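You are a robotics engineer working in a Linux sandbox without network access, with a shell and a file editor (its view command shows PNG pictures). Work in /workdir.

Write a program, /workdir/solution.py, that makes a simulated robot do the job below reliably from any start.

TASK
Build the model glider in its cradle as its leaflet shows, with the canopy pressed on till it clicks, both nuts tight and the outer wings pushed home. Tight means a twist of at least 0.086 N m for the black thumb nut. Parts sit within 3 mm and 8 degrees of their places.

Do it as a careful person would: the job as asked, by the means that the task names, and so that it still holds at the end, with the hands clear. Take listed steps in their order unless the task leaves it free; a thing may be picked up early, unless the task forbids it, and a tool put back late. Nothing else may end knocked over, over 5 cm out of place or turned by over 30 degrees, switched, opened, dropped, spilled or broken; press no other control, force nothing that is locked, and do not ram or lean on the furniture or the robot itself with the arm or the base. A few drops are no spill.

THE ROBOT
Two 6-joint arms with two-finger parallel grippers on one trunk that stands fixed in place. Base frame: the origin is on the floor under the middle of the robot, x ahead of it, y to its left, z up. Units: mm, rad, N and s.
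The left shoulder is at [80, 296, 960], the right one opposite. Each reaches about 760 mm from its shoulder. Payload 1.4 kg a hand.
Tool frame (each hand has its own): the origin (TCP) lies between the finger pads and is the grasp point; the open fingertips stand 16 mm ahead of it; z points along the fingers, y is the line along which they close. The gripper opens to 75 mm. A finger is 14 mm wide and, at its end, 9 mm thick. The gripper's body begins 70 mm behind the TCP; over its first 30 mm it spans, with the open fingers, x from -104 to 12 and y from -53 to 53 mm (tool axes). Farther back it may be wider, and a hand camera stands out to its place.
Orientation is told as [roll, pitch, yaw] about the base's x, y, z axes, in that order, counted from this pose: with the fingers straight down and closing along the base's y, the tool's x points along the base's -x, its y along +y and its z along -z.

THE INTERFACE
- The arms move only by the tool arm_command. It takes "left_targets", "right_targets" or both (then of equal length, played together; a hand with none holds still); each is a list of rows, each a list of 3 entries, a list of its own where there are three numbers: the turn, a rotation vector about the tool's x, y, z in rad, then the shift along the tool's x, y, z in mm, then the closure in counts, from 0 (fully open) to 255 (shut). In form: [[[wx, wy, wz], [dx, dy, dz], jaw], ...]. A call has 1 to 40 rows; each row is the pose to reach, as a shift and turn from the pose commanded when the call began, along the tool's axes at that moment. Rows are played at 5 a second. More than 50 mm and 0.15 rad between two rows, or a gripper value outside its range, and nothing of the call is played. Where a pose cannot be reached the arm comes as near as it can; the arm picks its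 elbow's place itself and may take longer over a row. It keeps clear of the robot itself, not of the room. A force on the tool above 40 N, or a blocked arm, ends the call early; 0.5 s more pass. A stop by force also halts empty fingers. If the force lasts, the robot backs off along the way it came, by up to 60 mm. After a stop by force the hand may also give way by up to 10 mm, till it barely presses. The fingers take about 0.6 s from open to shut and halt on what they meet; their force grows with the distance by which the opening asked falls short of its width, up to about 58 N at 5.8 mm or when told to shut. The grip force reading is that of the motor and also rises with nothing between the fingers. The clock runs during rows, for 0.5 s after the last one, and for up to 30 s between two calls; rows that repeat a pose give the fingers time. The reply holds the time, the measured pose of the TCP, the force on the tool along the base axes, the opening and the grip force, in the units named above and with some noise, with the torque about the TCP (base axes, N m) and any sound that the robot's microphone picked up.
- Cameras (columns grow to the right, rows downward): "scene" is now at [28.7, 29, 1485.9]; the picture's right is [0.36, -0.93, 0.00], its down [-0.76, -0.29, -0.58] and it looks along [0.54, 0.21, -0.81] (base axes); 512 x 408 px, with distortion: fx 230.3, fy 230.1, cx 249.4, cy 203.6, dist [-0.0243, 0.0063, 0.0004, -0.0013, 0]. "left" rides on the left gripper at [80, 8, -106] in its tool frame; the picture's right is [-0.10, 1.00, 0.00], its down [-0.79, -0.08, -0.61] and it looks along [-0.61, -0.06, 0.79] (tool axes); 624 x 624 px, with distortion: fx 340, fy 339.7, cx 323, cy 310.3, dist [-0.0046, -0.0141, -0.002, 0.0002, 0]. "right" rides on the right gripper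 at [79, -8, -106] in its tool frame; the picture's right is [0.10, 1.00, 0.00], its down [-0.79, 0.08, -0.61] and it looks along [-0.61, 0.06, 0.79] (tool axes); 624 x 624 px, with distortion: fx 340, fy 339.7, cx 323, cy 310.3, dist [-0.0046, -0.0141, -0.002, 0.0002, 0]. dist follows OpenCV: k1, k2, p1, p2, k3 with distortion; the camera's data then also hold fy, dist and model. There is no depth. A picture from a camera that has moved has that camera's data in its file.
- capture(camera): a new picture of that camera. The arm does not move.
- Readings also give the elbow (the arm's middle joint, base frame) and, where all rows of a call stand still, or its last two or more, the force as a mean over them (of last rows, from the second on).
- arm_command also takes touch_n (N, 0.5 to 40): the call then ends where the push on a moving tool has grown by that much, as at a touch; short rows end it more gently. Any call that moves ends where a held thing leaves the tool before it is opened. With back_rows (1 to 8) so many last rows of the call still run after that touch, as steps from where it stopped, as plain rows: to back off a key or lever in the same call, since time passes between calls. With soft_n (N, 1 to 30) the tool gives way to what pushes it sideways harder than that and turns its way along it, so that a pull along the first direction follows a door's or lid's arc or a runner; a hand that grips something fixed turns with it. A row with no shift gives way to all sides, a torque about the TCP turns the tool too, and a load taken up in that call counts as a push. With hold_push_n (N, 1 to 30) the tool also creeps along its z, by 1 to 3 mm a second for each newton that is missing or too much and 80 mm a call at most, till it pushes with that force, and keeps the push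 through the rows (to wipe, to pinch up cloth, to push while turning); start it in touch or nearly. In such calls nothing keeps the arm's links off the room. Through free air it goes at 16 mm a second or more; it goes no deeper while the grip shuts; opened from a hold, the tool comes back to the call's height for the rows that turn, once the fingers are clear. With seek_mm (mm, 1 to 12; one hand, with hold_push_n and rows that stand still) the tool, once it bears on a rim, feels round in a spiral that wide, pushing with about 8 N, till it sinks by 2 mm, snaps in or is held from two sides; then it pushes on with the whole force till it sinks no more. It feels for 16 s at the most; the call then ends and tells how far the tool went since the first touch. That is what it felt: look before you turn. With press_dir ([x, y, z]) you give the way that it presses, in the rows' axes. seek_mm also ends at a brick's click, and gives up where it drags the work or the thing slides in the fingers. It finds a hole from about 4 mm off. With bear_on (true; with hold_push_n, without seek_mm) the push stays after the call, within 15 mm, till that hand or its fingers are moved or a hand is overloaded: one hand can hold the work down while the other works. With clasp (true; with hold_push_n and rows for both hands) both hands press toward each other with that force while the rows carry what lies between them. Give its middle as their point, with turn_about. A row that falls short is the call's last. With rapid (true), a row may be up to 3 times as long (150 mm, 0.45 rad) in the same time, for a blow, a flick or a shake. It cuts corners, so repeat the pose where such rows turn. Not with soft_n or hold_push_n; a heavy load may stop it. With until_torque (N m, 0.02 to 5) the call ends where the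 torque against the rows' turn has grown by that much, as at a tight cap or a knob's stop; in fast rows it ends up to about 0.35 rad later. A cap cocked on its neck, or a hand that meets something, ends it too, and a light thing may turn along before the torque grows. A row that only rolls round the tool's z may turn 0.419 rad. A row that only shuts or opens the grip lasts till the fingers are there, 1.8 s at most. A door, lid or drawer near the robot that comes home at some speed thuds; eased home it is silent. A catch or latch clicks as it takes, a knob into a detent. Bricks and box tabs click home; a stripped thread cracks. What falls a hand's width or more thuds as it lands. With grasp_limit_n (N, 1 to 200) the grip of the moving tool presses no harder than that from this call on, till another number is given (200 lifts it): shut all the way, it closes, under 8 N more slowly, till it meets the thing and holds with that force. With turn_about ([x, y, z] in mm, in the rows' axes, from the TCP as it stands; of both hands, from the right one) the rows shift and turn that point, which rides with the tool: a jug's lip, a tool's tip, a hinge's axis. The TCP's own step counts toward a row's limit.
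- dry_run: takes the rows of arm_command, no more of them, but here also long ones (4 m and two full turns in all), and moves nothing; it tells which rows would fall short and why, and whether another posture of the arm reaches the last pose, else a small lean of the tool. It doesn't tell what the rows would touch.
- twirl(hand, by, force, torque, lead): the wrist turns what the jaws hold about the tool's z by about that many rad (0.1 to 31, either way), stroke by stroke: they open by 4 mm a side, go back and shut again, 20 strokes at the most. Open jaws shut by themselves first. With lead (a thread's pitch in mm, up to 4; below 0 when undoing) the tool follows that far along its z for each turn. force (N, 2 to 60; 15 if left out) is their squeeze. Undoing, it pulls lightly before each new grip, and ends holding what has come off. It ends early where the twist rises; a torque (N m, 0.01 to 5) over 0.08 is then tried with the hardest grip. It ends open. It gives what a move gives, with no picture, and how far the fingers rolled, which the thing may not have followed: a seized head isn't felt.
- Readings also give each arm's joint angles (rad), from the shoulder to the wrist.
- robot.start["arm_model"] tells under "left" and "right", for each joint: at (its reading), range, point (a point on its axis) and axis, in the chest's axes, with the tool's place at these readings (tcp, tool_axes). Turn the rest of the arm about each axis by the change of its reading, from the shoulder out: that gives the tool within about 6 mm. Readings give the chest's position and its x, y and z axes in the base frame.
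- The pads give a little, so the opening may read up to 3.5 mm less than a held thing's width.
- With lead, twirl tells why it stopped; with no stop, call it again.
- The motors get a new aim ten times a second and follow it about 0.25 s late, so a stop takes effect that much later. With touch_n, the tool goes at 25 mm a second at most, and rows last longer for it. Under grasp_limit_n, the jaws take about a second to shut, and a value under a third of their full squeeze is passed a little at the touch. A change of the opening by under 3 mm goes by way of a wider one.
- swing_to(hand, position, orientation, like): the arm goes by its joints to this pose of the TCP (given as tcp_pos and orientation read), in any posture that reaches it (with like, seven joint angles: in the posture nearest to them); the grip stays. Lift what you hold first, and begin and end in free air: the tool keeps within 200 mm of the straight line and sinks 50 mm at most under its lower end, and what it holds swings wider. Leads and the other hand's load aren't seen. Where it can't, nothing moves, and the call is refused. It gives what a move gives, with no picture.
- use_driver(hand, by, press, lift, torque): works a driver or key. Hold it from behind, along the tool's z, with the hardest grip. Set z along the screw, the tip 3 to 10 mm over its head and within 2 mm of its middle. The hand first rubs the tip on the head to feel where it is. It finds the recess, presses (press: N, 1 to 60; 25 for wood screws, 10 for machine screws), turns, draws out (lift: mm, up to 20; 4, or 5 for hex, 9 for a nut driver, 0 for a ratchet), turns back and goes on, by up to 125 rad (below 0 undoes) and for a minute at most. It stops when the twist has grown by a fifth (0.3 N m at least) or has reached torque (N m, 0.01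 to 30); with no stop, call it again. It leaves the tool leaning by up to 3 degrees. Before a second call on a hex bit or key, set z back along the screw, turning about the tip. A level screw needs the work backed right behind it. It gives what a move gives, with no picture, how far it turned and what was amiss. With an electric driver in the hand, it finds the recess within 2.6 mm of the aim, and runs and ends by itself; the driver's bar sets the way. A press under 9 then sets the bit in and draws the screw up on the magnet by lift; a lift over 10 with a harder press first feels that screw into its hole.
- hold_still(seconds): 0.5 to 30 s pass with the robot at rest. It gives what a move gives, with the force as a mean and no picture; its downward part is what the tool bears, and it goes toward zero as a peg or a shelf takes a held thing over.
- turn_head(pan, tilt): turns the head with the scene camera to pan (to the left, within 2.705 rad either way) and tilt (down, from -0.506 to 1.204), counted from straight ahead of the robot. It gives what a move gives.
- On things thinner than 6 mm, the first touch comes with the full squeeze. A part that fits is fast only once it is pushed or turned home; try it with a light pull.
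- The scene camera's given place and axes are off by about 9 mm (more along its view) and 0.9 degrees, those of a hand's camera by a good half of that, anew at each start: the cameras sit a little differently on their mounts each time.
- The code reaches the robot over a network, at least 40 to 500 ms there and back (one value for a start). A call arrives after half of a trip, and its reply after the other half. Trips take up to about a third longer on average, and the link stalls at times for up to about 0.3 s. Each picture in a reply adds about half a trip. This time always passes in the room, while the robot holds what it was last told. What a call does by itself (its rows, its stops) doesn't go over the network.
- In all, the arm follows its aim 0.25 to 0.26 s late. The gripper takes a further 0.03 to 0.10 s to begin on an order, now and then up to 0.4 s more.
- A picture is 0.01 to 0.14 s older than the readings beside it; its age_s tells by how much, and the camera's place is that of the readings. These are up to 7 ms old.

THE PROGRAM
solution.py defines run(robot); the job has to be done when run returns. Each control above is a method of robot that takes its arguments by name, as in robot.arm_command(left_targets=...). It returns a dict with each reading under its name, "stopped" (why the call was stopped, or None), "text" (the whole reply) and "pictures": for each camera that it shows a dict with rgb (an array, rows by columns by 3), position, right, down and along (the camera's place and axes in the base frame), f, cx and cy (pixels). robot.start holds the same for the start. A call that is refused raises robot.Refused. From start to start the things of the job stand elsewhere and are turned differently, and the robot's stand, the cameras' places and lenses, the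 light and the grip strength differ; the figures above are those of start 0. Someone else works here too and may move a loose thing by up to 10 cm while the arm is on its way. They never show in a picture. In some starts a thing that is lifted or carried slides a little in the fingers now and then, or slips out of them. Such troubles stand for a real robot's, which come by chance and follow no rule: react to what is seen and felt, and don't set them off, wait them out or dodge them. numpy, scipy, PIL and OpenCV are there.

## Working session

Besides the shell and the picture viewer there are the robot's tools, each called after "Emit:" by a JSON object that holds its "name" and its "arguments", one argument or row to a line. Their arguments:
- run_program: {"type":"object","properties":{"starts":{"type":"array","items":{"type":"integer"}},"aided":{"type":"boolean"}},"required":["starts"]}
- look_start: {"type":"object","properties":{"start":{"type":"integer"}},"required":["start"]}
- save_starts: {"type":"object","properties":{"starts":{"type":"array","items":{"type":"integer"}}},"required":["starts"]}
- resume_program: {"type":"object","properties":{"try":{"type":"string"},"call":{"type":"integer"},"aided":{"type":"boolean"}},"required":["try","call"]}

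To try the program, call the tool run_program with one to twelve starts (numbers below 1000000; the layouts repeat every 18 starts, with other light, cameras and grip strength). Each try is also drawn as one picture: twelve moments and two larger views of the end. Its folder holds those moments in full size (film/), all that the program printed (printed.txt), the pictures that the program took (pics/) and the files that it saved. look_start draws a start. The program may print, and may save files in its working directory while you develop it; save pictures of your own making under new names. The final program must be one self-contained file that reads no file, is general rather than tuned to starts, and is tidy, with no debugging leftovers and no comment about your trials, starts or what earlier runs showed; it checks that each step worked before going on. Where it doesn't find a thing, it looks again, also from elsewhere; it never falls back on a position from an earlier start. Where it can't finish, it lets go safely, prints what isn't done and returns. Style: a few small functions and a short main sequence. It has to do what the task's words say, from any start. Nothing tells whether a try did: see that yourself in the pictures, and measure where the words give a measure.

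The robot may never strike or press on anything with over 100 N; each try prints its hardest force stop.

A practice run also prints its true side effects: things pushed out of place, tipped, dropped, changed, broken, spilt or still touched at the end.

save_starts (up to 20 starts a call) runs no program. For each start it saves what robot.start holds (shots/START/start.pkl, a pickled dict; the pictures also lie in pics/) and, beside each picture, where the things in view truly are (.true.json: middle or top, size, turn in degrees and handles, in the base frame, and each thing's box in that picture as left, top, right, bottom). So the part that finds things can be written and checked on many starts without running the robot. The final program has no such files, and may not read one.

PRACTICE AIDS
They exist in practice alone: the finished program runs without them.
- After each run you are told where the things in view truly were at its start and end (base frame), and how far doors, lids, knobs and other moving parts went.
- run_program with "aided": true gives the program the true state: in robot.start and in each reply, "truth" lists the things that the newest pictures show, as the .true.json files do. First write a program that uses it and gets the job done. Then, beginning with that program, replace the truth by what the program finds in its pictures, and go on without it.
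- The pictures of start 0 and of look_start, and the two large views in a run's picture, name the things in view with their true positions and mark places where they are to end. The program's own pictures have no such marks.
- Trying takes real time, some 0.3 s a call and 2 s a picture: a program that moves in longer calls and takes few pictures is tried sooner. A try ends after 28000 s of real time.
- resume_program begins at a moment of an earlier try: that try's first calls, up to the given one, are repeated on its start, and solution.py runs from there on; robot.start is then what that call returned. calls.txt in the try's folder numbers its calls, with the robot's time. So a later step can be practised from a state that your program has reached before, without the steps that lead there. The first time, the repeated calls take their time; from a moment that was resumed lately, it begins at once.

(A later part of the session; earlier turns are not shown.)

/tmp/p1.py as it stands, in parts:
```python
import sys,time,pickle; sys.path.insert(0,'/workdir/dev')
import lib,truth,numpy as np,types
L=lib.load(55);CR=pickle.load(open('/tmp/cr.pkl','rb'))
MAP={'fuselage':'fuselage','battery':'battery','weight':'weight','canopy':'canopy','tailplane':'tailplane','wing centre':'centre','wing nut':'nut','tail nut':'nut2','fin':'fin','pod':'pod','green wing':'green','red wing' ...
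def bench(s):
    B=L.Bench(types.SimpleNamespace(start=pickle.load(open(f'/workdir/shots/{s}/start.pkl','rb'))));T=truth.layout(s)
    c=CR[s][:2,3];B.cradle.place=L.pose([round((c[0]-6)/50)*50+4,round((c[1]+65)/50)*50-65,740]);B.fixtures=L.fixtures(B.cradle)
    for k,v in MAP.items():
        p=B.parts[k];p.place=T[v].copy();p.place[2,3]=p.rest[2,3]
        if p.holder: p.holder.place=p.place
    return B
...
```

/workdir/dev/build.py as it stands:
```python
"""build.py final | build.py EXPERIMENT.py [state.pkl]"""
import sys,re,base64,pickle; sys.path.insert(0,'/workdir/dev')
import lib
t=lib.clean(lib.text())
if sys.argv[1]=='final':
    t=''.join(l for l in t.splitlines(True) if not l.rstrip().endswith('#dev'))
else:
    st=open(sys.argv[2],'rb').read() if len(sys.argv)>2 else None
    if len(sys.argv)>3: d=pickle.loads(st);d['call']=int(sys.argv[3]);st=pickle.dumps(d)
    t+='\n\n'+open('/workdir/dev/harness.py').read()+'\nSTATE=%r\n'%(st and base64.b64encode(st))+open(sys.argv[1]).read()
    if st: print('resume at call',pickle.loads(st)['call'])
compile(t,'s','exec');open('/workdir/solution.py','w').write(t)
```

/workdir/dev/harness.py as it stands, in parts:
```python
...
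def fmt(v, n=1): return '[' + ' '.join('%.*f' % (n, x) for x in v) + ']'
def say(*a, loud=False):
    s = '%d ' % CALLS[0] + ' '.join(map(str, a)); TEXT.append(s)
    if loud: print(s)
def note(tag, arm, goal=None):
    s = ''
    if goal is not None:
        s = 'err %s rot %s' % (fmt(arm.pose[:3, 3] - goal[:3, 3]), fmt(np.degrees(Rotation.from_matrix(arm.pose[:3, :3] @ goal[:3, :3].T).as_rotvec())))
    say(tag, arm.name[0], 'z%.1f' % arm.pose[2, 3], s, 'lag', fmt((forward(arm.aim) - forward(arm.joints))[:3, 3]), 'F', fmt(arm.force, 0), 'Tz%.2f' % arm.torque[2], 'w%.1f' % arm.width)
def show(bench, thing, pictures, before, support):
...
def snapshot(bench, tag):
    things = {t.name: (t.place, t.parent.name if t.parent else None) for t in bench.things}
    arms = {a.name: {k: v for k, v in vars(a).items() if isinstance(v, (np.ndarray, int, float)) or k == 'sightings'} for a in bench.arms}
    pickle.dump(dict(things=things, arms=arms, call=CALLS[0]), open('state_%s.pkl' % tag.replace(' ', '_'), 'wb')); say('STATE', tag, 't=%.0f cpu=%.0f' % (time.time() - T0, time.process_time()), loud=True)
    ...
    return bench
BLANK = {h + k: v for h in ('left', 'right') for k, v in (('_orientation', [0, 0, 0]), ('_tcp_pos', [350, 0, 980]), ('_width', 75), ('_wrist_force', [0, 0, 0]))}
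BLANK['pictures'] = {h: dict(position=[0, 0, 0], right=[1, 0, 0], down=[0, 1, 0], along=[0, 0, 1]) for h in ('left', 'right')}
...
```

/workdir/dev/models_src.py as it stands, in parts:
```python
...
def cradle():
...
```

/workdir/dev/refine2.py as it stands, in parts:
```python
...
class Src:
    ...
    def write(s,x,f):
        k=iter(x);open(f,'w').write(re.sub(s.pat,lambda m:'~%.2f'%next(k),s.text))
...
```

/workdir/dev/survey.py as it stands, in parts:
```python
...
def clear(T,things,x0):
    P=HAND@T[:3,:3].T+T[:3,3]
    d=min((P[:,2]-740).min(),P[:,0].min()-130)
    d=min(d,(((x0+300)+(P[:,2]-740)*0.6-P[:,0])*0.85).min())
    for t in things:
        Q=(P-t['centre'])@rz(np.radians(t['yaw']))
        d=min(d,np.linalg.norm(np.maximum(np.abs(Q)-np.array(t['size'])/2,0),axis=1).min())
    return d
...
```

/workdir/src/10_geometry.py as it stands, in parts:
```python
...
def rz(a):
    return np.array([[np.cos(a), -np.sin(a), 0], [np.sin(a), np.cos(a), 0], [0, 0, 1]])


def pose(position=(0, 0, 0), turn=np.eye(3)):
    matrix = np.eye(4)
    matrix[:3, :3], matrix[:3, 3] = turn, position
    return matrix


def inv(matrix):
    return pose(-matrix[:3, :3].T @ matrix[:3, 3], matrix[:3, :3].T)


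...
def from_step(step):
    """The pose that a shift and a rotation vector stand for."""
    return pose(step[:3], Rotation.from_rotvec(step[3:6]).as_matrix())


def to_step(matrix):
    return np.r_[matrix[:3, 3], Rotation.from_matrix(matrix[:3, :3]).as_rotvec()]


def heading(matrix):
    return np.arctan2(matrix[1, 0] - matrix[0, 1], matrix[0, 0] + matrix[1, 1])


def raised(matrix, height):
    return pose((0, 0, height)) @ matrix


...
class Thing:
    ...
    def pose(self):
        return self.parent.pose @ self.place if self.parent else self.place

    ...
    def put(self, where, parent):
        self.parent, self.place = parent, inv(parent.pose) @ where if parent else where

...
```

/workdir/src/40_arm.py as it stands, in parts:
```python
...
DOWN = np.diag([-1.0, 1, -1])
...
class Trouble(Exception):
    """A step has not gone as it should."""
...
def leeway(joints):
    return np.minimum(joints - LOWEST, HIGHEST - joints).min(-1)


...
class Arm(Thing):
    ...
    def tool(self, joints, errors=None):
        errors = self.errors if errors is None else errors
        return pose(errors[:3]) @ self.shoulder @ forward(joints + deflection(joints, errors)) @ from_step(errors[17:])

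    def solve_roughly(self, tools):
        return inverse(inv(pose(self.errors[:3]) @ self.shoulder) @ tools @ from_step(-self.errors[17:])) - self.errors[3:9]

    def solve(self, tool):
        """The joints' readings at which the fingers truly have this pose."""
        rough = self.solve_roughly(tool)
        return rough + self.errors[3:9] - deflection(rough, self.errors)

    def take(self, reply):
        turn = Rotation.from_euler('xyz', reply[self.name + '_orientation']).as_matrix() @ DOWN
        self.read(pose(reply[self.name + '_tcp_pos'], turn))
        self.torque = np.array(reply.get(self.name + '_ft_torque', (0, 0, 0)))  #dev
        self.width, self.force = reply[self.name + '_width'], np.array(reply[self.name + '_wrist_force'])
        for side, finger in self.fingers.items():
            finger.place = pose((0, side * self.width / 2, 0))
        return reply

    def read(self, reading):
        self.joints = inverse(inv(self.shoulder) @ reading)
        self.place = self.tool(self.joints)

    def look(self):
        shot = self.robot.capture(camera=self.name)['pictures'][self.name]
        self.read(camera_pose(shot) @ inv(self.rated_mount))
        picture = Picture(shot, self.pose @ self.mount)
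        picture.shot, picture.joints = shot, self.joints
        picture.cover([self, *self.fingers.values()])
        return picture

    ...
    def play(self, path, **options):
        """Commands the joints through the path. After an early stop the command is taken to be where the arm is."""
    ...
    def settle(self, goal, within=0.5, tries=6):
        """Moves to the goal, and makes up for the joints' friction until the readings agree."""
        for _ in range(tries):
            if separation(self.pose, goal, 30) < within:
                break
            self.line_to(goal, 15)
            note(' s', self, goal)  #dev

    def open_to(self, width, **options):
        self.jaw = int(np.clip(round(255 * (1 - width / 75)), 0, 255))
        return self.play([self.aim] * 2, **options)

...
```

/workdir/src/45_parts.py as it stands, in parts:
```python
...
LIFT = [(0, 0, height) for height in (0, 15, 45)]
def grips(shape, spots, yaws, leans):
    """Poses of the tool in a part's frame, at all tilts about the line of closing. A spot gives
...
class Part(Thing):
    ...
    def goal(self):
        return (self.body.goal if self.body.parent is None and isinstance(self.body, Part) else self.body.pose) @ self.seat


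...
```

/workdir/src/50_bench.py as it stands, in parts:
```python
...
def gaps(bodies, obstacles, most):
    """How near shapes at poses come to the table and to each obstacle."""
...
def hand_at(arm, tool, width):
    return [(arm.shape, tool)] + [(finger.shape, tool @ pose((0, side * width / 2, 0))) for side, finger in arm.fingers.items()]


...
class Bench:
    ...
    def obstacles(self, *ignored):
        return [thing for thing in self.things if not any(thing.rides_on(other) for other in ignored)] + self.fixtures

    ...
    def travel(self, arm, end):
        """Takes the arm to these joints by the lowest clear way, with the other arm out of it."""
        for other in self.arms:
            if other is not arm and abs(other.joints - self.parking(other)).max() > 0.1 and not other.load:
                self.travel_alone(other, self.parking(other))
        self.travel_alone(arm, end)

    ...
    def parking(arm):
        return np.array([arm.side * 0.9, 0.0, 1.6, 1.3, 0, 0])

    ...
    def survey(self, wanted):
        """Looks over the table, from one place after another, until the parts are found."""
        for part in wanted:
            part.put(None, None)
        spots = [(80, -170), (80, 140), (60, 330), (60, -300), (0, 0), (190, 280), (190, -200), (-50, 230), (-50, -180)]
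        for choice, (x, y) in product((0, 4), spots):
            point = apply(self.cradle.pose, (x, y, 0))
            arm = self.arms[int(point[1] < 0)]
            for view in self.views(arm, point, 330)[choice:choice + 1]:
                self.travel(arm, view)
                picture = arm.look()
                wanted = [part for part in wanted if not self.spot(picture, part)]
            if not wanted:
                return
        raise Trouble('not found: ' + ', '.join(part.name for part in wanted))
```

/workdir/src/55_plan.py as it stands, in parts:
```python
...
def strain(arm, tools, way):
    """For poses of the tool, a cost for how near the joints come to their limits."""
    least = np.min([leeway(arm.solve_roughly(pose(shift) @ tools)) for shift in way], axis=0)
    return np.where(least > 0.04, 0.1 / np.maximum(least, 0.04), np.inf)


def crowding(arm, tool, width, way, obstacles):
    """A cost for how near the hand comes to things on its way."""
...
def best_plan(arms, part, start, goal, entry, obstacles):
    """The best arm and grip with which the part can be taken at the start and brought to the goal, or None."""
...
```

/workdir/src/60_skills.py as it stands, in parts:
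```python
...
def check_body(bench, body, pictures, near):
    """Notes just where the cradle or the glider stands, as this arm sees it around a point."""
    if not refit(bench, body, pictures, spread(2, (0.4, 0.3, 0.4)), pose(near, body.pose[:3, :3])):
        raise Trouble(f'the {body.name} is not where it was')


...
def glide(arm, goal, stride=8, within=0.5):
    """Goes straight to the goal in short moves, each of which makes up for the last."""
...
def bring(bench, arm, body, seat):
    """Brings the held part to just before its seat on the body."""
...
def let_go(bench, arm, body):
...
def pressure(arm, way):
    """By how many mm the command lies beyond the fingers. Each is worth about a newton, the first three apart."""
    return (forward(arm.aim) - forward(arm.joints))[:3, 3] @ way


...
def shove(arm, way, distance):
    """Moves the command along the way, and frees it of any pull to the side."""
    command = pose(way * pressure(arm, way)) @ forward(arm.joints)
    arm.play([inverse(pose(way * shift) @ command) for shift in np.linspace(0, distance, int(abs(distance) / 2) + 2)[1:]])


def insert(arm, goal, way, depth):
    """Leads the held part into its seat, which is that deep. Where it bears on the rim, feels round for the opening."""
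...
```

Emit:
{"name": "resume_program", "arguments": {
  "try": "011_start14",
  "call": 289
}}

```text
start 14: the program ran to its end; ended at 829 s after 253 calls; force stops 0; side effects: none; picture: runs/015_start14/film.png
truly, at the start (base frame, mm): white fuselage middle [434.0, -367.0, 783.0], turned -85.0 degrees; brass nose weight middle [412.0, -18.0, 752.0], turned 35.0 degrees; yellow flight battery middle [278.0, 230.0, 752.0], turned 5.0 degrees; white wing centre middle [380.0, -193.0, 763.0], turned -105.0 degrees; orange tailplane middle [464.0, -216.0, 761.0], turned -105.0 degrees; grey motor pod middle [410.0, 271.0, 769.0], turned 176.0 degrees; blue fin middle [496.0, 38.0, 782.0], turned -84.0 degrees; red outer wing middle [257.0, -231.0, 763.0], turned -86.0 degrees; green outer wing middle [263.0, 89.0, 763.0], turned -81.0 degrees; blue canopy middle [359.0, 57.0, 751.0], turned -16.0 degrees; black thumb nut middle [357.0, 161.0, 745.0], turned -165.0 degrees; black thumb nut middle [546.0, 84.0, 745.0], turned 158.0 degrees; red wing's holder middle [257.0, -219.0, 749.0], turned -86.0 degrees; tailplane holder middle [423.0, -205.0, 749.0], turned -105.0 degrees; wing jig middle [339.0, 530.0, 763.0], turned -90.0 degrees; fuselage holder middle [440.0, -367.0, 756.0], turned -85.0 degrees
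truly, at the end (base frame, mm): white fuselage middle [419.0, -70.0, 798.0], turned -90.0 degrees; yellow flight battery middle [272.0, 230.0, 752.0], turned 4.0 degrees; white wing centre middle [390.0, -70.0, 821.0], turned -88.0 degrees; orange tailplane middle [464.0, -216.0, 761.0], turned -105.0 degrees; grey motor pod middle [410.0, 271.0, 769.0], turned 176.0 degrees; blue fin middle [496.0, 38.0, 782.0], turned -84.0 degrees; red outer wing middle [257.0, -231.0, 763.0], turned -86.0 degrees; green outer wing middle [263.0, 89.0, 763.0], turned -81.0 degrees; blue canopy middle [310.0, -70.0, 811.0], turned -91.0 degrees; black thumb nut middle [381.0, -70.0, 832.0], turned -47.0 degrees; black thumb nut middle [546.0, 84.0, 745.0], turned 158.0 degrees; wing jig middle [339.0, 530.0, 763.0], turned -90.0 degrees; brass joiner tube middle [477.0, 530.0, 762.0], turned -90.0 degrees; spruce spar middle [500.0, 530.0, 761.0], turned -90.0 degrees; fuselage holder middle [440.0, -367.0, 756.0], turned -85.0 degrees; spruce spar middle [523.0, 530.0, 761.0], turned -90.0 degrees
341 STATE wing centre t=64 cpu=9
535 STATE turned t=346 cpu=18
541 rel [21.4 0.2 56.5 -1.1 2.2 -3.2]
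```

```bash
cd /workdir; cat runs/015_start14/notes.txt | grep -v '  s l' | grep -v glide | cut -c1-130 | awk '$1>=322' | sed 's/rot \[[^]]*\] //' | grep -v 'FIT wing nut' | awk '{ if ($2=="stroke" && c++%3!=2) next; print}'
```

```text
323  s r z847.8 err [-0.4 -0.5 -3.9] lag [-0.7 1.2 3.2] F [0 1 0] Tz-0.01 w54.5
324  s r z848.8 err [-1.4 -1.1 -3.0] lag [0.6 2.3 6.2] F [-2 -2 -1] Tz-0.05 w54.5
325  s r z852.2 err [0.1 -0.3 0.5] lag [0.4 2.6 5.8] F [-0 -0 -2] Tz-0.02 w54.5
326  s r z852.4 err [-0.2 1.0 0.6] lag [0.6 1.6 5.1] F [-1 -1 0] Tz-0.01 w54.5
327  s r z853.5 err [1.0 0.5 1.8] lag [-0.4 1.1 3.3] F [1 -1 -1] Tz-0.02 w54.5
328  s r z853.4 err [0.7 0.9 1.7] lag [-1.2 0.3 1.5] F [0 -1 -0] Tz0.03 w54.5
328 settled r z853.4 err [0.7 0.9 1.7] lag [-1.2 0.3 1.5] F [0 -1 -0] Tz0.03 w54.5
329 adv 22.7 r z850.3 err [-1.2 -0.7 19.6] lag [-0.0 1.0 2.7] F [0 0 -0] Tz0.00 w54.5
330 adv 19.6 r z850.0 err [-0.7 -1.1 19.3] lag [0.6 2.1 1.0] F [-0 0 -0] Tz0.01 w54.5
331 adv 19.3 r z849.8 err [1.4 1.0 19.0] lag [-0.8 1.1 -0.8] F [0 -0 1] Tz-0.05 w54.5
332 adv 19.0 r z847.8 err [0.6 0.2 17.0] lag [-1.5 0.9 -0.8] F [1 1 1] Tz0.05 w54.5
333 adv 17.0 r z846.2 err [-0.1 -0.3 15.4] lag [-1.5 1.2 -1.2] F [1 -0 -0] Tz0.01 w54.5
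334 adv 15.4 r z843.8 err [0.5 -0.2 13.1] lag [-2.0 1.4 -0.8] F [-0 0 0] Tz0.01 w54.5
335 shoved r z829.3 err [1.1 0.2 -1.4] lag [-0.7 -0.5 -4.6] F [-0 -0 2] Tz-0.05 w54.5
336 open r z826.8  lag [-1.4 -0.5 -2.1] F [0 0 1] Tz0.02 w65.7
338 settled r z842.2 err [0.3 -0.8 -0.6] lag [0.6 2.4 6.5] F [0 1 -1] Tz-0.04 w65.7
341 FIT fuselage q0.68 at [371.7 -61.3 770.5] [0.6 0.2 0.8] moved [0.7 0.7 -0.3] [-0.0 0.0 0.1]
341 STATE wing centre t=64 cpu=9
350 settled l z777.4 err [-0.0 0.5 -0.3] lag [-1.0 -0.9 0.6] F [-0 -0 -0] Tz-0.01 w29.2
362 settled l z757.2 err [0.0 0.5 0.0] lag [0.8 -3.3 4.0] F [1 -2 -1] Tz-0.02 w25.3
363 shut l z757.9 err [0.4 -0.6 0.7] lag [0.5 -2.2 3.3] F [1 -1 1] Tz0.02 w16.8
366 settled l z772.8 err [-0.5 -0.5 0.9] lag [2.0 -2.3 3.7] F [-0 0 -1] Tz0.01 w16.8
370 FIT fuselage q0.68 at [371.2 -62.3 770.8] [0.1 0.8 0.4] moved [-0.3 -1.2 -0.2] [-0.5 0.6 -0.4]
373 settled l z867.5 err [0.6 -0.5 -0.4] lag [-1.9 -2.4 -2.5] F [-1 2 0] Tz0.02 w16.8
374 FIT fuselage q0.68 at [371.0 -62.4 771.2] [-0.0 0.8 0.4] moved [-0.2 -0.0 0.4] [-0.2 0.0 -0.0]
380 settled l z856.1 err [-0.1 -0.0 -0.1] lag [-0.3 -2.9 3.1] F [1 -1 -1] Tz0.00 w16.8
381 adv 10.9 l z856.0 err [0.1 0.2 10.8] lag [-0.5 -3.0 1.2] F [0 0 0] Tz0.04 w16.8
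382 adv 10.8 l z855.5 err [-0.1 0.5 10.3] lag [-0.5 -3.4 -0.3] F [-1 1 1] Tz0.02 w16.8
383 adv 10.3 l z854.0 err [-0.2 0.5 8.8] lag [-0.3 -3.9 -0.8] F [0 1 -1] Tz-0.01 w16.8
384 adv 8.8 l z852.5 err [0.8 -1.6 7.2] lag [-1.2 -2.3 -1.3] F [-0 0 1] Tz0.01 w16.8
385 adv 7.2 l z851.3 err [1.0 -1.3 6.0] lag [-2.2 -0.8 -2.1] F [0 -2 3] Tz0.02 w16.8
386 adv 6.0 l z851.3 err [0.7 -1.3 6.1] lag [-2.9 0.5 -4.1] F [0 -1 1] Tz-0.03 w16.8
387 adv 6.1 l z850.9 err [0.0 -1.5 5.7] lag [-3.0 2.1 -5.7] F [-1 0 2] Tz-0.01 w16.8
389 turn 1 l z850.9 err [0.8 0.1 5.7] lag [-4.6 1.3 -5.7] F [-1 3 2] Tz0.03 w16.8
390 turn 2 l z851.4 err [-1.0 -0.2 6.3] lag [-3.6 1.5 -6.5] F [2 -3 4] Tz0.02 w16.8
391 turn 3 l z851.3 err [-0.3 0.8 6.2] lag [-3.4 0.7 -6.1] F [2 -3 3] Tz0.04 w16.8
392 turn 4 l z850.9 err [-0.5 0.9 5.7] lag [-2.9 -0.2 -5.6] F [-2 2 2] Tz0.01 w16.8
393 turn 5 l z851.3 err [-0.6 0.6 6.2] lag [-2.3 -0.8 -6.3] F [2 -3 3] Tz0.06 w16.8
394 turn 6 l z851.4 err [-0.6 -0.1 6.3] lag [-1.7 -0.7 -6.2] F [2 -3 3] Tz0.06 w16.8
395 turn 7 l z851.1 err [-0.9 0.9 6.0] lag [-0.9 -1.5 -5.8] F [0 0 2] Tz0.01 w16.8
396 turn 8 l z851.3 err [-0.9 0.1 6.1] lag [0.0 -1.6 -6.0] F [1 -2 4] Tz0.01 w16.8
397 turn 9 l z849.6 err [2.1 1.1 4.5] lag [-2.1 -2.6 -4.4] F [0 -0 1] Tz0.02 w16.8
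398 turn 10 l z848.2 err [-0.4 -0.5 3.1] lag [-1.8 -2.0 -3.8] F [2 -1 2] Tz0.06 w16.8
399 turn 11 l z847.7 err [0.2 0.5 2.6] lag [-2.0 -2.5 -4.4] F [-3 4 -0] Tz0.02 w16.8
400 turn 12 l z847.7 err [0.2 0.2 2.6] lag [-2.2 -2.7 -5.1] F [-4 3 1] Tz0.04 w16.8
401 turn 13 l z847.5 err [0.2 0.4 2.4] lag [-2.5 -3.1 -5.4] F [-1 2 1] Tz0.00 w16.7
402 turn 14 l z847.4 err [0.8 0.0 2.3] lag [-3.4 -3.1 -5.7] F [-2 2 2] Tz0.04 w16.7
409 nut [19.6 0.3 59.7 2.0 2.3 -123.6]
410 shut 12 l z844.2 err [-0.6 0.8 -3.4] lag [-1.4 -3.1 2.7] F [1 -1 0] Tz0.00 w17.3
413 stroke 0 l z843.6 err [0.9 2.0 -3.9] lag [-0.9 -1.9 0.9] F [-1 1 0] Tz-0.01 w17.3
419 nut [20.2 0.9 58.6 -3.0 -0.3 115.3]
420 shut 12 l z847.9 err [0.2 0.2 -0.7] lag [-0.8 -2.5 0.3] F [1 -1 1] Tz0.01 w16.7
423 stroke 1 l z847.2 err [0.5 1.5 -1.3] lag [-0.5 -1.5 -1.7] F [-2 1 1] Tz0.02 w16.7
429 nut [20.0 1.2 59.4 -1.6 2.2 -4.1]
430 shut 12 l z847.4 err [-0.8 0.3 -0.1] lag [-0.5 -2.4 3.9] F [1 -1 -1] Tz-0.01 w16.8
433 stroke 2 l z846.3 err [0.6 1.9 -1.1] lag [-0.6 -1.9 -1.9] F [-3 2 0] Tz0.05 w16.8
438 nut [20.0 1.0 57.8 2.0 3.5 -123.2]
439 shut 12 l z847.6 err [0.2 0.5 -0.2] lag [-1.8 -2.9 0.9] F [-1 0 -0] Tz0.00 w17.3
442 stroke 3 l z847.1 err [1.4 1.4 -0.6] lag [-1.4 -1.4 -2.4] F [1 -1 -0] Tz0.07 w17.3
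448 nut [21.3 1.3 57.7 -4.0 0.6 115.4]
449 shut 12 l z845.0 err [-0.0 0.7 -1.8] lag [-0.9 -2.5 1.5] F [-0 -0 0] Tz0.02 w17.0
452 stroke 4 l z844.2 err [0.7 2.4 -2.5] lag [-0.8 -2.3 -0.5] F [-1 2 0] Tz0.02 w17.0
458 nut [19.2 0.9 57.6 -1.3 2.8 -3.6]
459 shut 12 l z843.3 err [-0.5 0.4 -3.1] lag [-1.6 -2.5 1.7] F [1 0 -0] Tz-0.02 w16.8
462 stroke 5 l z843.2 err [1.0 3.2 -3.2] lag [-1.1 -3.1 0.2] F [-3 2 -0] Tz0.06 w16.7
468 nut [21.3 1.7 57.2 2.8 3.0 -122.7]
469 shut 12 l z843.6 err [-0.4 0.4 -3.4] lag [-1.2 -2.3 2.1] F [1 -1 0] Tz0.02 w17.1
472 stroke 6 l z843.1 err [0.6 2.6 -3.8] lag [-0.7 -2.5 0.8] F [-1 1 -0] Tz0.02 w17.1
476 nut [20.0 1.0 56.7 -4.1 0.9 116.0]
477 shut 12 l z846.0 err [0.7 0.8 -0.3] lag [-1.4 -3.3 -0.0] F [0 -1 1] Tz-0.02 w17.6
480 stroke 7 l z845.2 err [1.0 0.5 -1.0] lag [-1.0 -0.4 -2.0] F [-1 1 1] Tz0.00 w17.6
484 nut [19.7 1.1 56.7 -0.9 2.6 -3.4]
485 shut 12 l z845.2 err [-0.1 -0.4 -0.2] lag [-1.9 -2.3 -0.2] F [1 -1 2] Tz0.00 w17.1
488 stroke 8 l z844.9 err [0.8 0.3 -0.5] lag [-0.8 -0.2 -2.6] F [2 -2 -0] Tz0.02 w17.0
494 nut [20.1 1.3 56.0 2.6 1.9 -122.9]
495 shut 12 l z843.6 err [0.1 1.4 -2.3] lag [-0.6 -2.7 1.9] F [1 -1 1] Tz0.00 w17.1
498 stroke 9 l z843.2 err [0.5 1.6 -2.6] lag [-0.6 -1.5 -0.4] F [-0 0 1] Tz0.07 w17.1
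504 nut [19.6 1.4 56.7 -3.6 0.9 116.5]
505 shut 20 l z844.4 err [-0.5 -0.1 -0.7] lag [0.1 -0.8 -0.9] F [1 -3 3] Tz-0.01 w17.0
508 stroke 10 l z843.5 err [1.1 1.4 -1.6] lag [-1.2 -1.3 -1.4] F [-1 1 -0] Tz0.01 w17.0
512 nut [20.5 0.6 54.6 -0.9 2.6 -2.8]
513 shut 30 l z845.1 err [-0.5 0.0 -0.2] lag [-1.1 -2.6 -0.3] F [0 0 0] Tz-0.02 w16.2
516 stroke 11 l z844.4 err [0.9 1.4 -0.8] lag [-1.0 -1.3 -2.2] F [-1 0 -0] Tz-0.02 w16.2
522 nut [20.4 -0.2 56.2 2.4 1.9 -122.1]
523 shut 45 l z843.4 err [-0.0 -0.2 -0.1] lag [-0.0 -1.8 0.1] F [2 0 2] Tz0.00 w16.5
526 stroke 12 l z842.6 err [0.8 1.2 -0.8] lag [-0.9 -1.1 -2.2] F [-0 2 -0] Tz0.00 w16.5
531 nut [19.7 1.0 57.1 -3.1 0.8 116.3]
532 shut 200 l z845.1 err [0.2 0.2 0.2] lag [-0.8 -2.3 0.1] F [-1 -0 -0] Tz0.02 w16.8
535 stroke 13 l z844.4 err [1.4 0.9 -0.5] lag [-1.4 -0.8 -2.6] F [-1 1 1] Tz0.03 w16.8
535 STATE turned t=346 cpu=18
536 open l z844.0  lag [-1.4 -0.5 -2.2] F [0 0 1] Tz0.02 w28.6
538 settled l z858.6 err [-0.2 0.4 -1.4] lag [0.7 -3.5 5.8] F [-0 0 -0] Tz-0.01 w28.6
541 rel [21.4 0.2 56.5 -1.1 2.2 -3.2]
```

```bash
cd /workdir; python3 dev/fits.py 015 385 541 nut 260
```

```text
(no output)
```

View /tmp/m1.png

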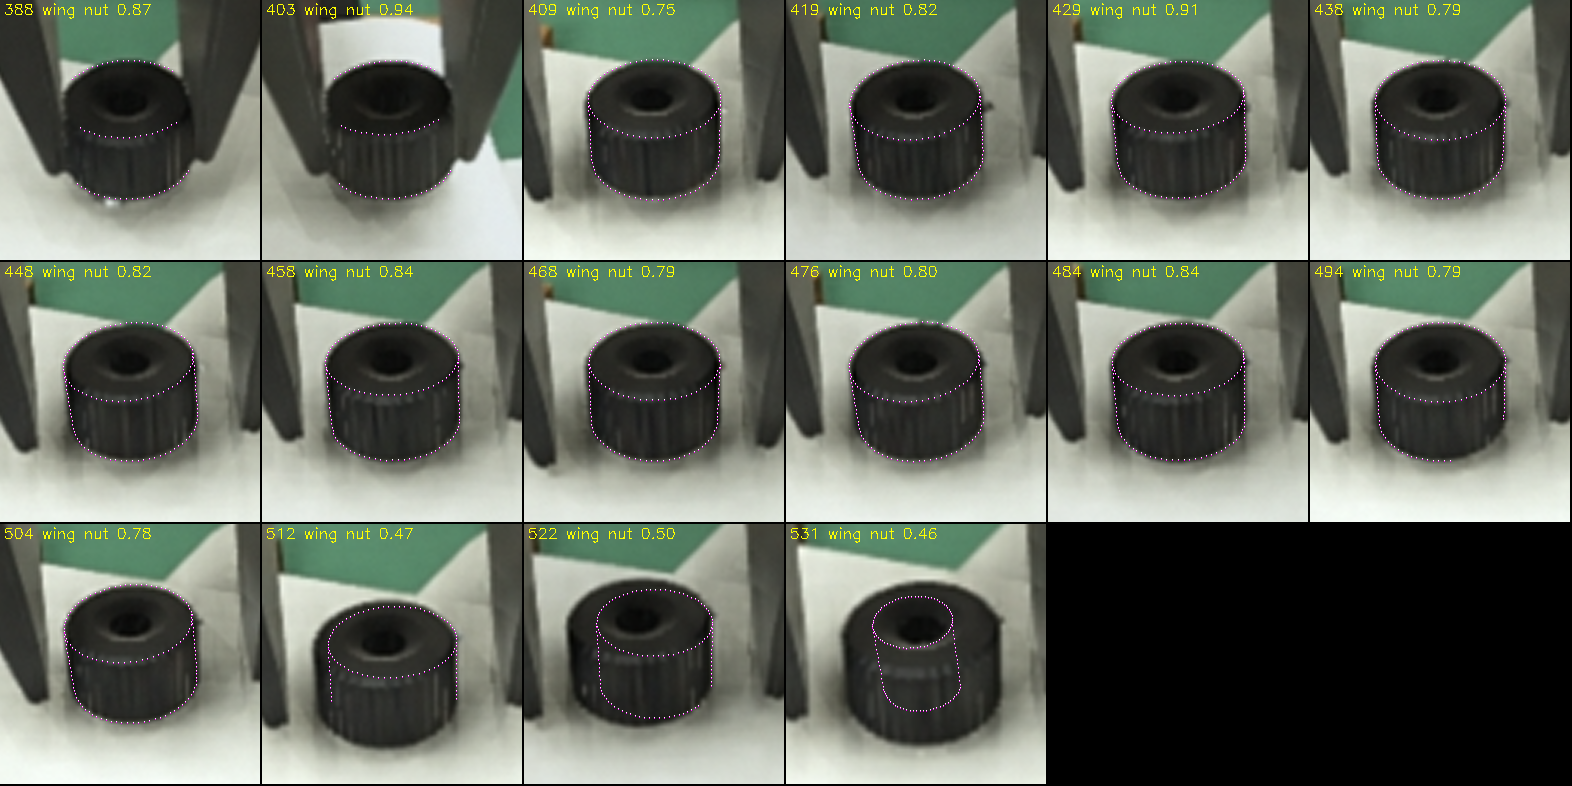

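```bash
cd /workdir
python3 - <<'E'
s=open('src/10_geometry.py').read()
s=s.replace("self.parent, self.place = parent, inv(parent.pose) @ where if parent else where","self.parent, self.place = parent, from_step(to_step(inv(parent.pose) @ where if parent else where))")
open('src/10_geometry.py','w').write(s)
s=open('src/50_bench.py').read()
s=s.replace("part.put(None, None)","part.parent = part.place = None")
open('src/50_bench.py','w').write(s)
E
cp /tmp/p1.py dev/p1.py; cp /tmp/cr.pkl dev/cr.pkl; sed -i "s#/tmp/cr.pkl#/workdir/dev/cr.pkl#" dev/p1.py
cat > /tmp/p3.py <<'E'
import sys; sys.path.insert(0,'/workdir/dev')
from p1 import *
A=np.radians(np.arange(-150,151,5))
for s in eval(sys.argv[1]):
    B=bench(s);P=B.parts
    for n in list(P)[:8]: P[n].put(P[n].goal,P[n].body)
    part=P[sys.argv[2]];obs=B.obstacles(part);res=[]
    for arm in B.arms:
        for g in part.grips[:23]:
            T=np.array([part.goal@L.pose(turn=L.rz(a))@g.tool for a in A]);ok=L.leeway(arm.solve_roughly(T))>0.04
            if ok.sum()<4: continue
            for i in np.flatnonzero(ok): ok[i]=L.gaps(L.hand_at(arm,T[i],g.width+8),obs,10)[[0]+[k+1 for k,o in enumerate(obs) if o.name not in('tailplane' if 'tail' in part.name else 'wing centre')]].min()>4
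            run=max(''.join('#' if o else ' ' for o in ok).split() or [''],key=len)
            if run: i=''.join('#' if o else ' ' for o in ok).index(run);res.append((len(run)*5-5,arm.name[0],round(np.degrees(np.arcsin(-g.tool[2,0]))),round(np.degrees(A[i]))))
    print(s,B.cradle.pose[:2,3],sorted(res)[::-1][:4],flush=True)
E
export OMP_NUM_THREADS=1; (python3 /tmp/p3.py "range(9)" "tail nut" > /tmp/o1 & python3 /tmp/p3.py "range(9,18)" "tail nut" > /tmp/o2; wait); cat /tmp/o1 /tmp/o2
```

```text
0 [454. 135.] [(105, 'l', 40, -70), (90, 'l', 35, -60), (60, 'l', 30, -45), (55, 'l', 45, -70)]
1 [454.  85.] [(90, 'l', 40, -65), (65, 'l', 35, -55), (55, 'l', 45, -70), (35, 'r', 60, 35)]
2 [454. -65.] [(75, 'r', 40, -15), (55, 'r', 45, 15), (55, 'r', 35, -5), (35, 'r', 60, 35)]
3 [454.  35.] [(60, 'l', 40, -55), (50, 'l', 45, -65), (35, 'r', 60, 35), (35, 'r', 55, 35)]
4 [404.  35.] [(105, 'l', 40, -75), (100, 'l', 35, -75), (80, 'l', 30, -65), (75, 'r', 40, -5)]
5 [404.  85.] [(120, 'l', 40, -75), (120, 'l', 35, -80), (110, 'l', 30, -75), (95, 'l', 25, -70)]
6 [404. 135.] [(135, 'l', 35, -80), (130, 'l', 40, -75), (125, 'l', 30, -75), (120, 'l', 25, -75)]
7 [454.  35.] [(60, 'l', 40, -55), (50, 'l', 45, -65), (35, 'r', 60, 35), (35, 'r', 55, 35)]
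8 [454.  35.] [(60, 'l', 40, -55), (50, 'l', 45, -65), (35, 'r', 60, 35), (35, 'r', 55, 35)]
9 [404. -15.] [(100, 'r', 40, -25), (90, 'r', 35, -15), (90, 'l', 40, -75), (70, 'l', 35, -65)]
10 [404. 135.] [(135, 'l', 35, -80), (130, 'l', 40, -75), (125, 'l', 30, -75), (120, 'l', 25, -75)]
11 [404. -15.] [(100, 'r', 40, -25), (90, 'r', 35, -15), (90, 'l', 40, -75), (70, 'l', 35, -65)]
12 [454. -65.] [(75, 'r', 40, -15), (55, 'r', 45, 15), (55, 'r', 35, -5), (35, 'r', 60, 35)]
13 [404. -15.] [(100, 'r', 40, -25), (90, 'r', 35, -15), (90, 'l', 40, -75), (70, 'l', 35, -65)]
14 [354. -65.] [(130, 'r', 40, -55), (130, 'r', 35, -55), (130, 'r', 30, -55), (130, 'r', 25, -55)]
15 [354. -15.] [(115, 'r', 40, -40), (110, 'r', 35, -35), (110, 'r', 30, -35), (105, 'r', 25, -30)]
16 [354. -15.] [(115, 'r', 40, -40), (110, 'r', 35, -35), (110, 'r', 30, -35), (105, 'r', 25, -30)]
17 [454. -65.] [(75, 'r', 40, -15), (55, 'r', 45, 15), (55, 'r', 35, -5), (35, 'r', 60, 35)]
```

```bash
cd /workdir; python3 - <<'E'
s=open('src/40_arm.py').read()
s=s.replace("        self.torque = np.array(reply.get(self.name + '_ft_torque', (0, 0, 0)))  #dev\n        self.width, self.force = reply[self.name + '_width'], np.array(reply[self.name + '_wrist_force'])",
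"        self.width, self.torque = reply[self.name + '_width'], np.array(reply[self.name + '_ft_torque'])\n        self.force = np.array(reply[self.name + '_wrist_force'])  #dev")
s=s.replace("return self.play([self.aim] * 2, **options)","return self.play([self.aim], **options)")
open('src/40_arm.py','w').write(s)
s=open('dev/harness.py').read()
s=s.replace("('_width', 75),","('_width', 75), ('_ft_torque', [0, 0, 0]),")
s=s.replace("'Tz%.2f' % arm.torque[2]","'T', fmt(arm.torque, 2), 'dj', fmt((arm.aim - arm.joints) * 1000, 0)")
open('dev/harness.py','w').write(s)
s=open('src/55_plan.py').read()
s+='''

def plan_strokes(bench, nut):
    """The arm, and poses of the tool in the seated nut's frame, for the longest clockwise stroke that is within reach and clear."""
    obstacles, runs = bench.obstacles(nut), []
    turns = np.array([pose(turn=rz(angle)) for angle in np.arange(2.6, -2.6, -0.1)])
    for arm, grip in product(bench.arms, nut.grips):
        if abs(heading(grip.tool[:3, :3] @ DOWN)) < 0.01 and grip.tool[2, 0] < 0.01:
            tools = nut.goal @ turns @ grip.tool
            costs = strain(arm, tools, LIFT[:2])
            costs = [cost + crowding(arm, tool, grip.width, LIFT[:1], obstacles) if cost < 2 else np.inf for tool, cost in zip(tools, costs)]
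            for first, count in product(range(len(turns)), range(6, 25)):
                if first + count <= len(turns):
                    runs.append((grip.cost + max(costs[first:first + count]) + 60 / count, arm, turns[first:first + count] @ grip.tool))
    cost, arm, stroke = min(runs, key=lambda run: run[0])
    if cost == np.inf:
        raise Trouble(f'the {nut.name} cannot be turned')
    return arm, stroke
'''
open('src/55_plan.py','w').write(s)
E
cat > dev/x4.py <<'E'
way = np.array([0, 0, -1.])
def place(bench, name, depth, engaged=3):
    part = bench.parts[name]
    plan = best_plan(bench.arms, part, part.pose, part.goal, part.entry, bench.obstacles(part)); arm = plan.arm
    seat = inv(part.body.pose) @ plan.goal
    take(bench, part, arm, plan.grip)
    bring(bench, arm, part.body, seat)
    goal = part.body.pose @ seat @ inv(part.place)
    left = insert(arm, goal, way, depth)
    say('left', left, loud=True)
    if 'nut' not in name: assert left < depth - 3
    shove(arm, way, min(left, depth - 3) + 4 - pressure(arm, way)); note('shoved', arm, goal)
    let_go(bench, arm, part.body)
    if 'nut' not in name: part.place = seat
    p = arm.look()
    check_body(bench, bench.parts['fuselage'], [p], part.pose[:3, 3])
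    snapshot(bench, name)
def screw(bench, name, forces):
    nut = bench.parts[name]
    arm, stroke = plan_strokes(bench, nut); say('stroke', arm.name, len(stroke), fmt(to_step(stroke[0])), loud=True)
    bench.travel(arm, arm.solve(raised(nut.goal @ stroke[0], 40)))
    pictures = [arm.look()]
    check_body(bench, bench.parts['fuselage'], pictures, nut.goal[:3, 3])
    arm.open_to(30)
    glide(arm, raised(nut.goal @ stroke[0], 2), 10, 1)
    turned, sweep = 0, 0.1 * (len(stroke) - 1)
    arc = nut.goal @ stroke
    while forces:
        arm.open_to(0, grasp_limit_n=forces[0]); note('shut %d' % forces[0], arm, arc[0])
        arm.play([arm.solve(raised(t, -2)) for t in [*arc[1:], arc[-1], arc[-1]]], until_torque=5)
        turned += sweep; note('turned %.1f' % (turned / 6.283), arm, arc[-1])
        if arm.torque[2] > 0.11 or turned > 7 * 6.283: forces = forces[1:]
        arm.open_to(27, grasp_limit_n=200); note('open', arm, arc[-1])
        arm.play([arm.solve(raised(t, 2)) for t in arc[::-1]])
        arm.settle(raised(arc[0], 0.5), 1.2, 2)
    glide(arm, raised(arm.pose, 30), 15, 3); arm.open_to(75); arm.look()
    snapshot(bench, name + ' tight')
def experiment(bench):
    bench.parts['canopy'].place = bench.parts['canopy'].seat
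    place(bench, 'tailplane', 13.5)
    place(bench, 'tail nut', 7.5)
    screw(bench, 'tail nut', [12, 12, 12, 20, 20, 30, 30, 45, 200, 200])
    for arm in bench.arms: bench.travel(arm, bench.parking(arm))
E
python3 dev/build.py dev/x4.py runs/011_start14/state_canopy.pkl
```

```text
resume at call 289
```

Emit:
{"name": "resume_program", "arguments": {
  "try": "011_start14",
  "call": 289
}}

```text
start 14: the program ran to its end; ended at 1012 s after 276 calls; force stops 0; side effects: none; picture: runs/016_start14/film.png
truly, at the start (base frame, mm): white fuselage middle [434.0, -367.0, 783.0], turned -85.0 degrees; brass nose weight middle [412.0, -18.0, 752.0], turned 35.0 degrees; yellow flight battery middle [278.0, 230.0, 752.0], turned 5.0 degrees; white wing centre middle [380.0, -193.0, 763.0], turned -105.0 degrees; orange tailplane middle [464.0, -216.0, 761.0], turned -105.0 degrees; grey motor pod middle [410.0, 271.0, 769.0], turned 176.0 degrees; blue fin middle [496.0, 38.0, 782.0], turned -84.0 degrees; red outer wing middle [257.0, -231.0, 763.0], turned -86.0 degrees; green outer wing middle [263.0, 89.0, 763.0], turned -81.0 degrees; blue canopy middle [359.0, 57.0, 751.0], turned -16.0 degrees; black thumb nut middle [357.0, 161.0, 745.0], turned -165.0 degrees; black thumb nut middle [546.0, 84.0, 745.0], turned 158.0 degrees; red wing's holder middle [257.0, -219.0, 749.0], turned -86.0 degrees; tailplane holder middle [423.0, -205.0, 749.0], turned -105.0 degrees; wing jig middle [339.0, 530.0, 763.0], turned -90.0 degrees; fuselage holder middle [440.0, -367.0, 756.0], turned -85.0 degrees
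truly, at the end (base frame, mm): white fuselage middle [418.0, -70.0, 798.0], turned -90.0 degrees; yellow flight battery middle [272.0, 230.0, 752.0], turned 4.0 degrees; white wing centre middle [380.0, -193.0, 763.0], turned -105.0 degrees; orange tailplane middle [542.0, -71.0, 805.0], turned -89.0 degrees; grey motor pod middle [410.0, 271.0, 769.0], turned 176.0 degrees; blue fin middle [496.0, 38.0, 782.0], turned -84.0 degrees; red outer wing middle [257.0, -231.0, 763.0], turned -86.0 degrees; green outer wing middle [263.0, 89.0, 763.0], turned -81.0 degrees; blue canopy middle [309.0, -70.0, 811.0], turned -91.0 degrees; black thumb nut middle [357.0, 161.0, 745.0], turned -165.0 degrees; black thumb nut middle [535.0, -70.0, 813.0], turned 97.0 degrees; glider leaflet middle [684.0, -10.0, 873.0], turned -90.0 degrees; fin holder middle [483.0, 77.0, 750.0], turned -84.0 degrees; tailplane holder middle [423.0, -205.0, 749.0], turned -105.0 degrees; wing jig middle [339.0, 530.0, 763.0], turned -90.0 degrees; fuselage holder middle [440.0, -367.0, 756.0], turned -85.0 degrees
339 left 8.89072918834222
347 STATE tailplane t=62 cpu=6
401 left 5.501619922364739
410 STATE tail nut t=150 cpu=12
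410 stroke right 24 [-0.8 -4.6 19.5 -1.8 2.1 0.4]
564 py", line 1302, in experiment
    screw(bench, 'tail nut', [12, 12, 12, 20, 20, 30, 30, 45, 200, 200])
    ~~~~~^^^^^^^^^^^^^^^^^^^^^^^^^^^^^^^^^^^^^^^^^^^^^^^^^^^^^^^^^^^^^^^
  File "solution.py", line 1294, in screw
    arm.play([arm.solve(raised(t, 2)) for t in arc[::-1]])
    ~~~~~~~~^^^^^^^^^^^^^^^^^^^^^^^^^^^^^^^^^^^^^^^^^^^^^^
  File "solution.py", line 687, in play
    reply = self.take(self.robot.arm_command(**{self.name + '_targets': rows}, **options))
                      ~~~~~~~~~~~~~~~~~~~~~~^^^^^^^^^^^^^^^^^^^^^^^^^^^^^^^^^^^^^^^^^^^^^
  File "solution.py", line 1224, in call
    rep = getattr(s.r, name)(**kw); CALLS[0] += 1
    return self._answer()
           ~~~~~~~~~~~~^^
Refused: row 1 steps farther than a row can; nothing moved
```

```bash
cd /workdir; cat runs/016_start14/notes.txt | grep -v '  s [lr]' | grep -v glide | cut -c1-170 | awk '$1>=392' | sed 's/rot \[[^]]*\] //; s/lag \[[^ ]* [^ ]* /lz[/' | grep -v ' open ' | awk '{ if ($2=="shut" && c++%6!=0) next; print}' | head -70
```

```text
392 adv 9.7 l z832.9 err [0.3 -0.1 8.1] lz[3.0] F [3 -1 0] T [0.03 0.12 0.03] dj [-5 -17 27 -22 -0 -7] w16.3
393 adv 8.1 l z831.3 err [0.7 0.9 6.5] lz[2.5] F [4 -2 2] T [0.04 0.16 0.05] dj [-8 -11 15 -12 1 -9] w16.3
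394 adv 6.5 l z830.5 err [-1.2 -0.7 5.7] lz[1.3] F [-5 4 -1] T [-0.05 -0.04 0.01] dj [-5 2 -7 3 0 -9] w16.3
395 adv 5.7 l z831.3 err [0.6 0.9 6.5] lz[-1.6] F [4 -2 0] T [0.03 0.07 0.04] dj [-7 14 -22 12 1 -5] w16.3
396 adv 6.5 l z830.6 err [0.1 0.0 5.8] lz[-3.0] F [-3 2 1] T [0.02 -0.06 0.04] dj [-7 16 -21 11 3 0] w16.3
397 adv 5.8 l z830.5 err [0.2 -0.4 5.7] lz[-4.9] F [-1 1 1] T [0.01 -0.01 0.00] dj [-7 13 -7 -0 3 3] w16.3
398 adv 5.7 l z830.4 err [0.2 -0.4 5.6] lz[-6.8] F [-0 -0 2] T [0.02 -0.07 -0.05] dj [-6 12 2 -8 2 4] w16.3
399 wiggle l z830.4 err [0.4 -0.8 5.6] lz[-6.8] F [-3 2 -0] T [0.02 -0.03 0.00] dj [-5 16 -7 2 -2 -1] w16.3
400 wiggle l z830.3 err [0.4 -0.8 5.5] lz[-6.7] F [-2 2 1] T [-0.04 -0.09 0.02] dj [-5 17 -10 5 -2 -3] w16.3
401 wiggle l z830.3 err [0.7 -0.6 5.5] lz[-6.7] F [-3 2 1] T [-0.04 -0.12 0.05] dj [-5 14 -3 -0 -5 -5] w16.3
401 left 5.501619922364739
402 shoved l z830.2 err [2.1 0.9 5.4] lz[-8.4] F [0 -0 6] T [0.05 0.05 0.03] dj [-3 16 -2 -7 -0 0] w16.3
407 settled l z847.8 err [0.1 -0.1 1.0] lz[6.1] F [-0 0 -1] T [-0.01 -0.02 0.01] dj [-4 -0 -19 10 -2 -3] w27.6
410 FIT fuselage q0.71 at [371.9 -60.7 767.8] [0.0 0.1 0.4] moved [-0.3 0.8 -0.4] [0.0 -0.1 0.2]
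410 STATE tail nut t=150 cpu=12
410 stroke right 24 [-0.8 -4.6 19.5 -1.8 2.1 0.4]
413 FIT fuselage q0.74 at [371.1 -61.9 769.4] [0.3 0.3 0.9] moved [-0.7 -0.8 1.5] [0.3 0.2 0.5]
424 settled r z828.1 err [-0.2 0.2 0.7] lz[4.3] F [2 -0 0] T [0.01 0.00 -0.02] dj [1 -11 6 -5 8 -2] w30.0
425 shut 12 r z828.4 err [-0.1 -0.3 3.0] lz[4.0] F [-2 -0 0] T [-0.01 -0.05 -0.03] dj [3 -11 7 -7 6 -3] w17.4
426 turned 0.4 r z827.7 err [1.6 -0.4 2.3] lz[-4.4] F [-1 -2 -1] T [0.01 0.05 0.03] dj [1 9 -2 3 2 -7] w17.4
432 turned 0.7 r z823.8 err [1.2 -1.2 -1.7] lz[-0.4] F [-2 -1 -0] T [0.01 -0.02 0.04] dj [2 4 -8 10 3 -12] w16.8
438 turned 1.1 r z823.8 err [1.5 -0.7 -1.7] lz[-0.4] F [-2 -0 -0] T [0.02 0.00 0.04] dj [3 -3 7 1 -1 -8] w17.2
443 turned 1.5 r z825.2 err [0.9 -0.6 -0.3] lz[-1.8] F [-3 -1 -0] T [0.00 0.05 0.04] dj [2 10 -12 12 -2 -11] w17.3
449 turned 1.8 r z823.9 err [1.8 -1.8 -1.6] lz[-0.5] F [-2 -2 0] T [0.04 -0.04 0.01] dj [3 2 -2 7 4 -10] w16.6
455 turned 2.2 r z823.3 err [1.5 -1.7 -2.2] lz[0.1] F [-2 -1 -1] T [0.05 0.06 0.02] dj [3 1 -3 7 3 -7] w17.3
460 shut 12 r z824.5 err [0.3 -0.2 -1.0] lz[3.5] F [2 -0 1] T [-0.04 0.02 -0.01] dj [1 -21 28 -18 9 -6] w17.4
461 turned 2.6 r z824.0 err [2.2 -0.7 -1.5] lz[-0.6] F [-0 0 0] T [-0.02 0.00 0.02] dj [3 -7 16 -4 1 -8] w17.4
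467 turned 2.9 r z826.7 err [2.7 -1.7 1.3] lz[-3.4] F [-2 -2 0] T [0.00 0.06 0.00] dj [4 1 10 -1 4 -15] w16.6
472 turned 3.3 r z824.3 err [2.2 -1.1 -1.2] lz[-0.9] F [-1 -1 0] T [0.03 -0.04 0.01] dj [4 -5 13 -3 0 -9] w17.3
478 turned 3.7 r z826.9 err [2.4 -1.2 1.5] lz[-3.6] F [-2 -2 0] T [0.01 0.06 0.02] dj [3 5 3 3 2 -11] w17.2
483 turned 4.0 r z825.9 err [2.4 -1.4 0.4] lz[-2.5] F [-2 -2 -0] T [-0.03 0.01 0.03] dj [4 -6 20 -10 3 -6] w17.0
488 turned 4.4 r z825.2 err [2.3 -1.1 -0.3] lz[-1.8] F [-2 -1 -0] T [0.01 0.10 0.02] dj [3 -4 15 -4 2 -11] w17.2
493 shut 12 r z823.8 err [0.4 -0.7 -1.6] lz[4.6] F [2 1 0] T [-0.02 0.05 -0.02] dj [3 -17 16 -6 11 -1] w17.4
494 turned 4.8 r z823.6 err [2.0 -0.8 -1.9] lz[-0.1] F [-2 -1 1] T [0.05 -0.01 0.02] dj [5 -14 28 -13 -6 -12] w17.3
499 turned 5.1 r z825.6 err [2.3 -1.3 0.1] lz[-2.2] F [-2 -2 1] T [0.00 -0.01 -0.01] dj [4 -5 17 -7 1 -7] w16.7
505 turned 5.5 r z823.7 err [2.2 -0.4 -1.8] lz[-0.3] F [3 3 1] T [-0.01 0.14 0.04] dj [4 -16 32 -14 -5 -14] w17.3
511 turned 5.9 r z824.3 err [1.6 -0.7 -1.2] lz[-0.9] F [-2 -1 -0] T [0.02 0.00 0.06] dj [4 -3 10 -2 -5 -10] w17.4
517 turned 6.2 r z823.2 err [1.8 -0.9 -2.3] lz[0.3] F [-2 -2 -0] T [0.03 -0.05 0.08] dj [4 -18 34 -17 -3 -17] w17.4
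523 turned 6.6 r z824.5 err [1.4 -0.6 -1.0] lz[-1.1] F [-3 -2 0] T [0.05 -0.01 0.07] dj [2 -5 14 -4 0 -15] w17.2
528 shut 12 r z825.4 err [0.6 -0.1 0.0] lz[3.8] F [1 0 -1] T [-0.01 0.01 -0.01] dj [1 -22 28 -17 14 -5] w17.4
529 turned 7.0 r z824.8 err [1.6 -0.9 -0.7] lz[-1.4] F [-1 -1 1] T [0.01 0.04 0.05] dj [5 1 4 3 -5 -17] w17.4
535 turned 7.3 r z824.1 err [2.0 -0.9 -1.4] lz[-0.7] F [-0 -0 1] T [0.01 0.01 0.04] dj [4 -8 19 -5 -2 -17] w17.1
541 turned 7.7 r z826.1 err [4.5 -3.9 0.6] lz[-2.8] F [-2 -2 1] T [0.03 0.02 0.09] dj [9 -3 16 -1 6 -21] w16.9
547 turned 8.1 r z823.9 err [1.6 -0.8 -1.6] lz[-0.5] F [-2 -2 -1] T [0.01 -0.03 0.08] dj [3 -9 19 -7 1 -13] w16.9
553 turned 8.4 r z823.1 err [3.8 -4.1 -2.4] lz[0.3] F [-5 -5 0] T [0.02 -0.09 0.16] dj [6 -15 26 -9 12 -17] w16.3
558 turned 8.8 r z823.8 err [2.2 -1.2 -1.7] lz[-0.4] F [-4 -3 0] T [0.03 -0.01 0.21] dj [4 -8 17 -2 -1 -27] w16.8
562 shut 30 r z825.4 err [0.1 -0.6 -0.0] lz[-0.4] F [-5 -1 0] T [-0.02 -0.06 0.01] dj [3 -12 25 -16 10 -7] w16.8
563   >> arm_command stopped in row 19 (right hand): the held thing left the tool; the commanded pose is now the measured one | stopped in row 19 (right hand): the held t
563 turned 9.2 r z828.0 err [13.0 -4.5 2.5] lz[-0.8] F [3 3 0] T [-0.02 0.04 -0.03] dj [3 -12 25 -16 10 -7] w0.0
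564 py", line 1302, in experiment
    screw(bench, 'tail nut', [12, 12, 12, 20, 20, 30, 30, 45, 200, 200])
    ~~~~~^^^^^^^^^^^^^^^^^^^^^^^^^^^^^^^^^^^^^^^^^^^^^^^^^^^^^^^^^^^^^^^
  File "solution.py", line 1294, in screw
    arm.play([arm.solve(raised(t, 2)) for t in arc[::-1]])
    ~~~~~~~~^^^^^^^^^^^^^^^^^^^^^^^^^^^^^^^^^^^^^^^^^^^^^^
  File "solution.py", line 687, in play
    reply = self.take(self.robot.arm_command(**{self.name + '_targets': rows}, **options))
                      ~~~~~~~~~~~~~~~~~~~~~~^^^^^^^^^^^^^^^^^^^^^^^^^^^^^^^^^^^^^^^^^^^^^
  File "solution.py", line 1224, in call
    rep = getattr(s.r, name)(**kw); CALLS[0] += 1
    return self._answer()
           ~~~~~~~~~~~~^^
Refused: row 1 steps farther than a row can; nothing moved
```

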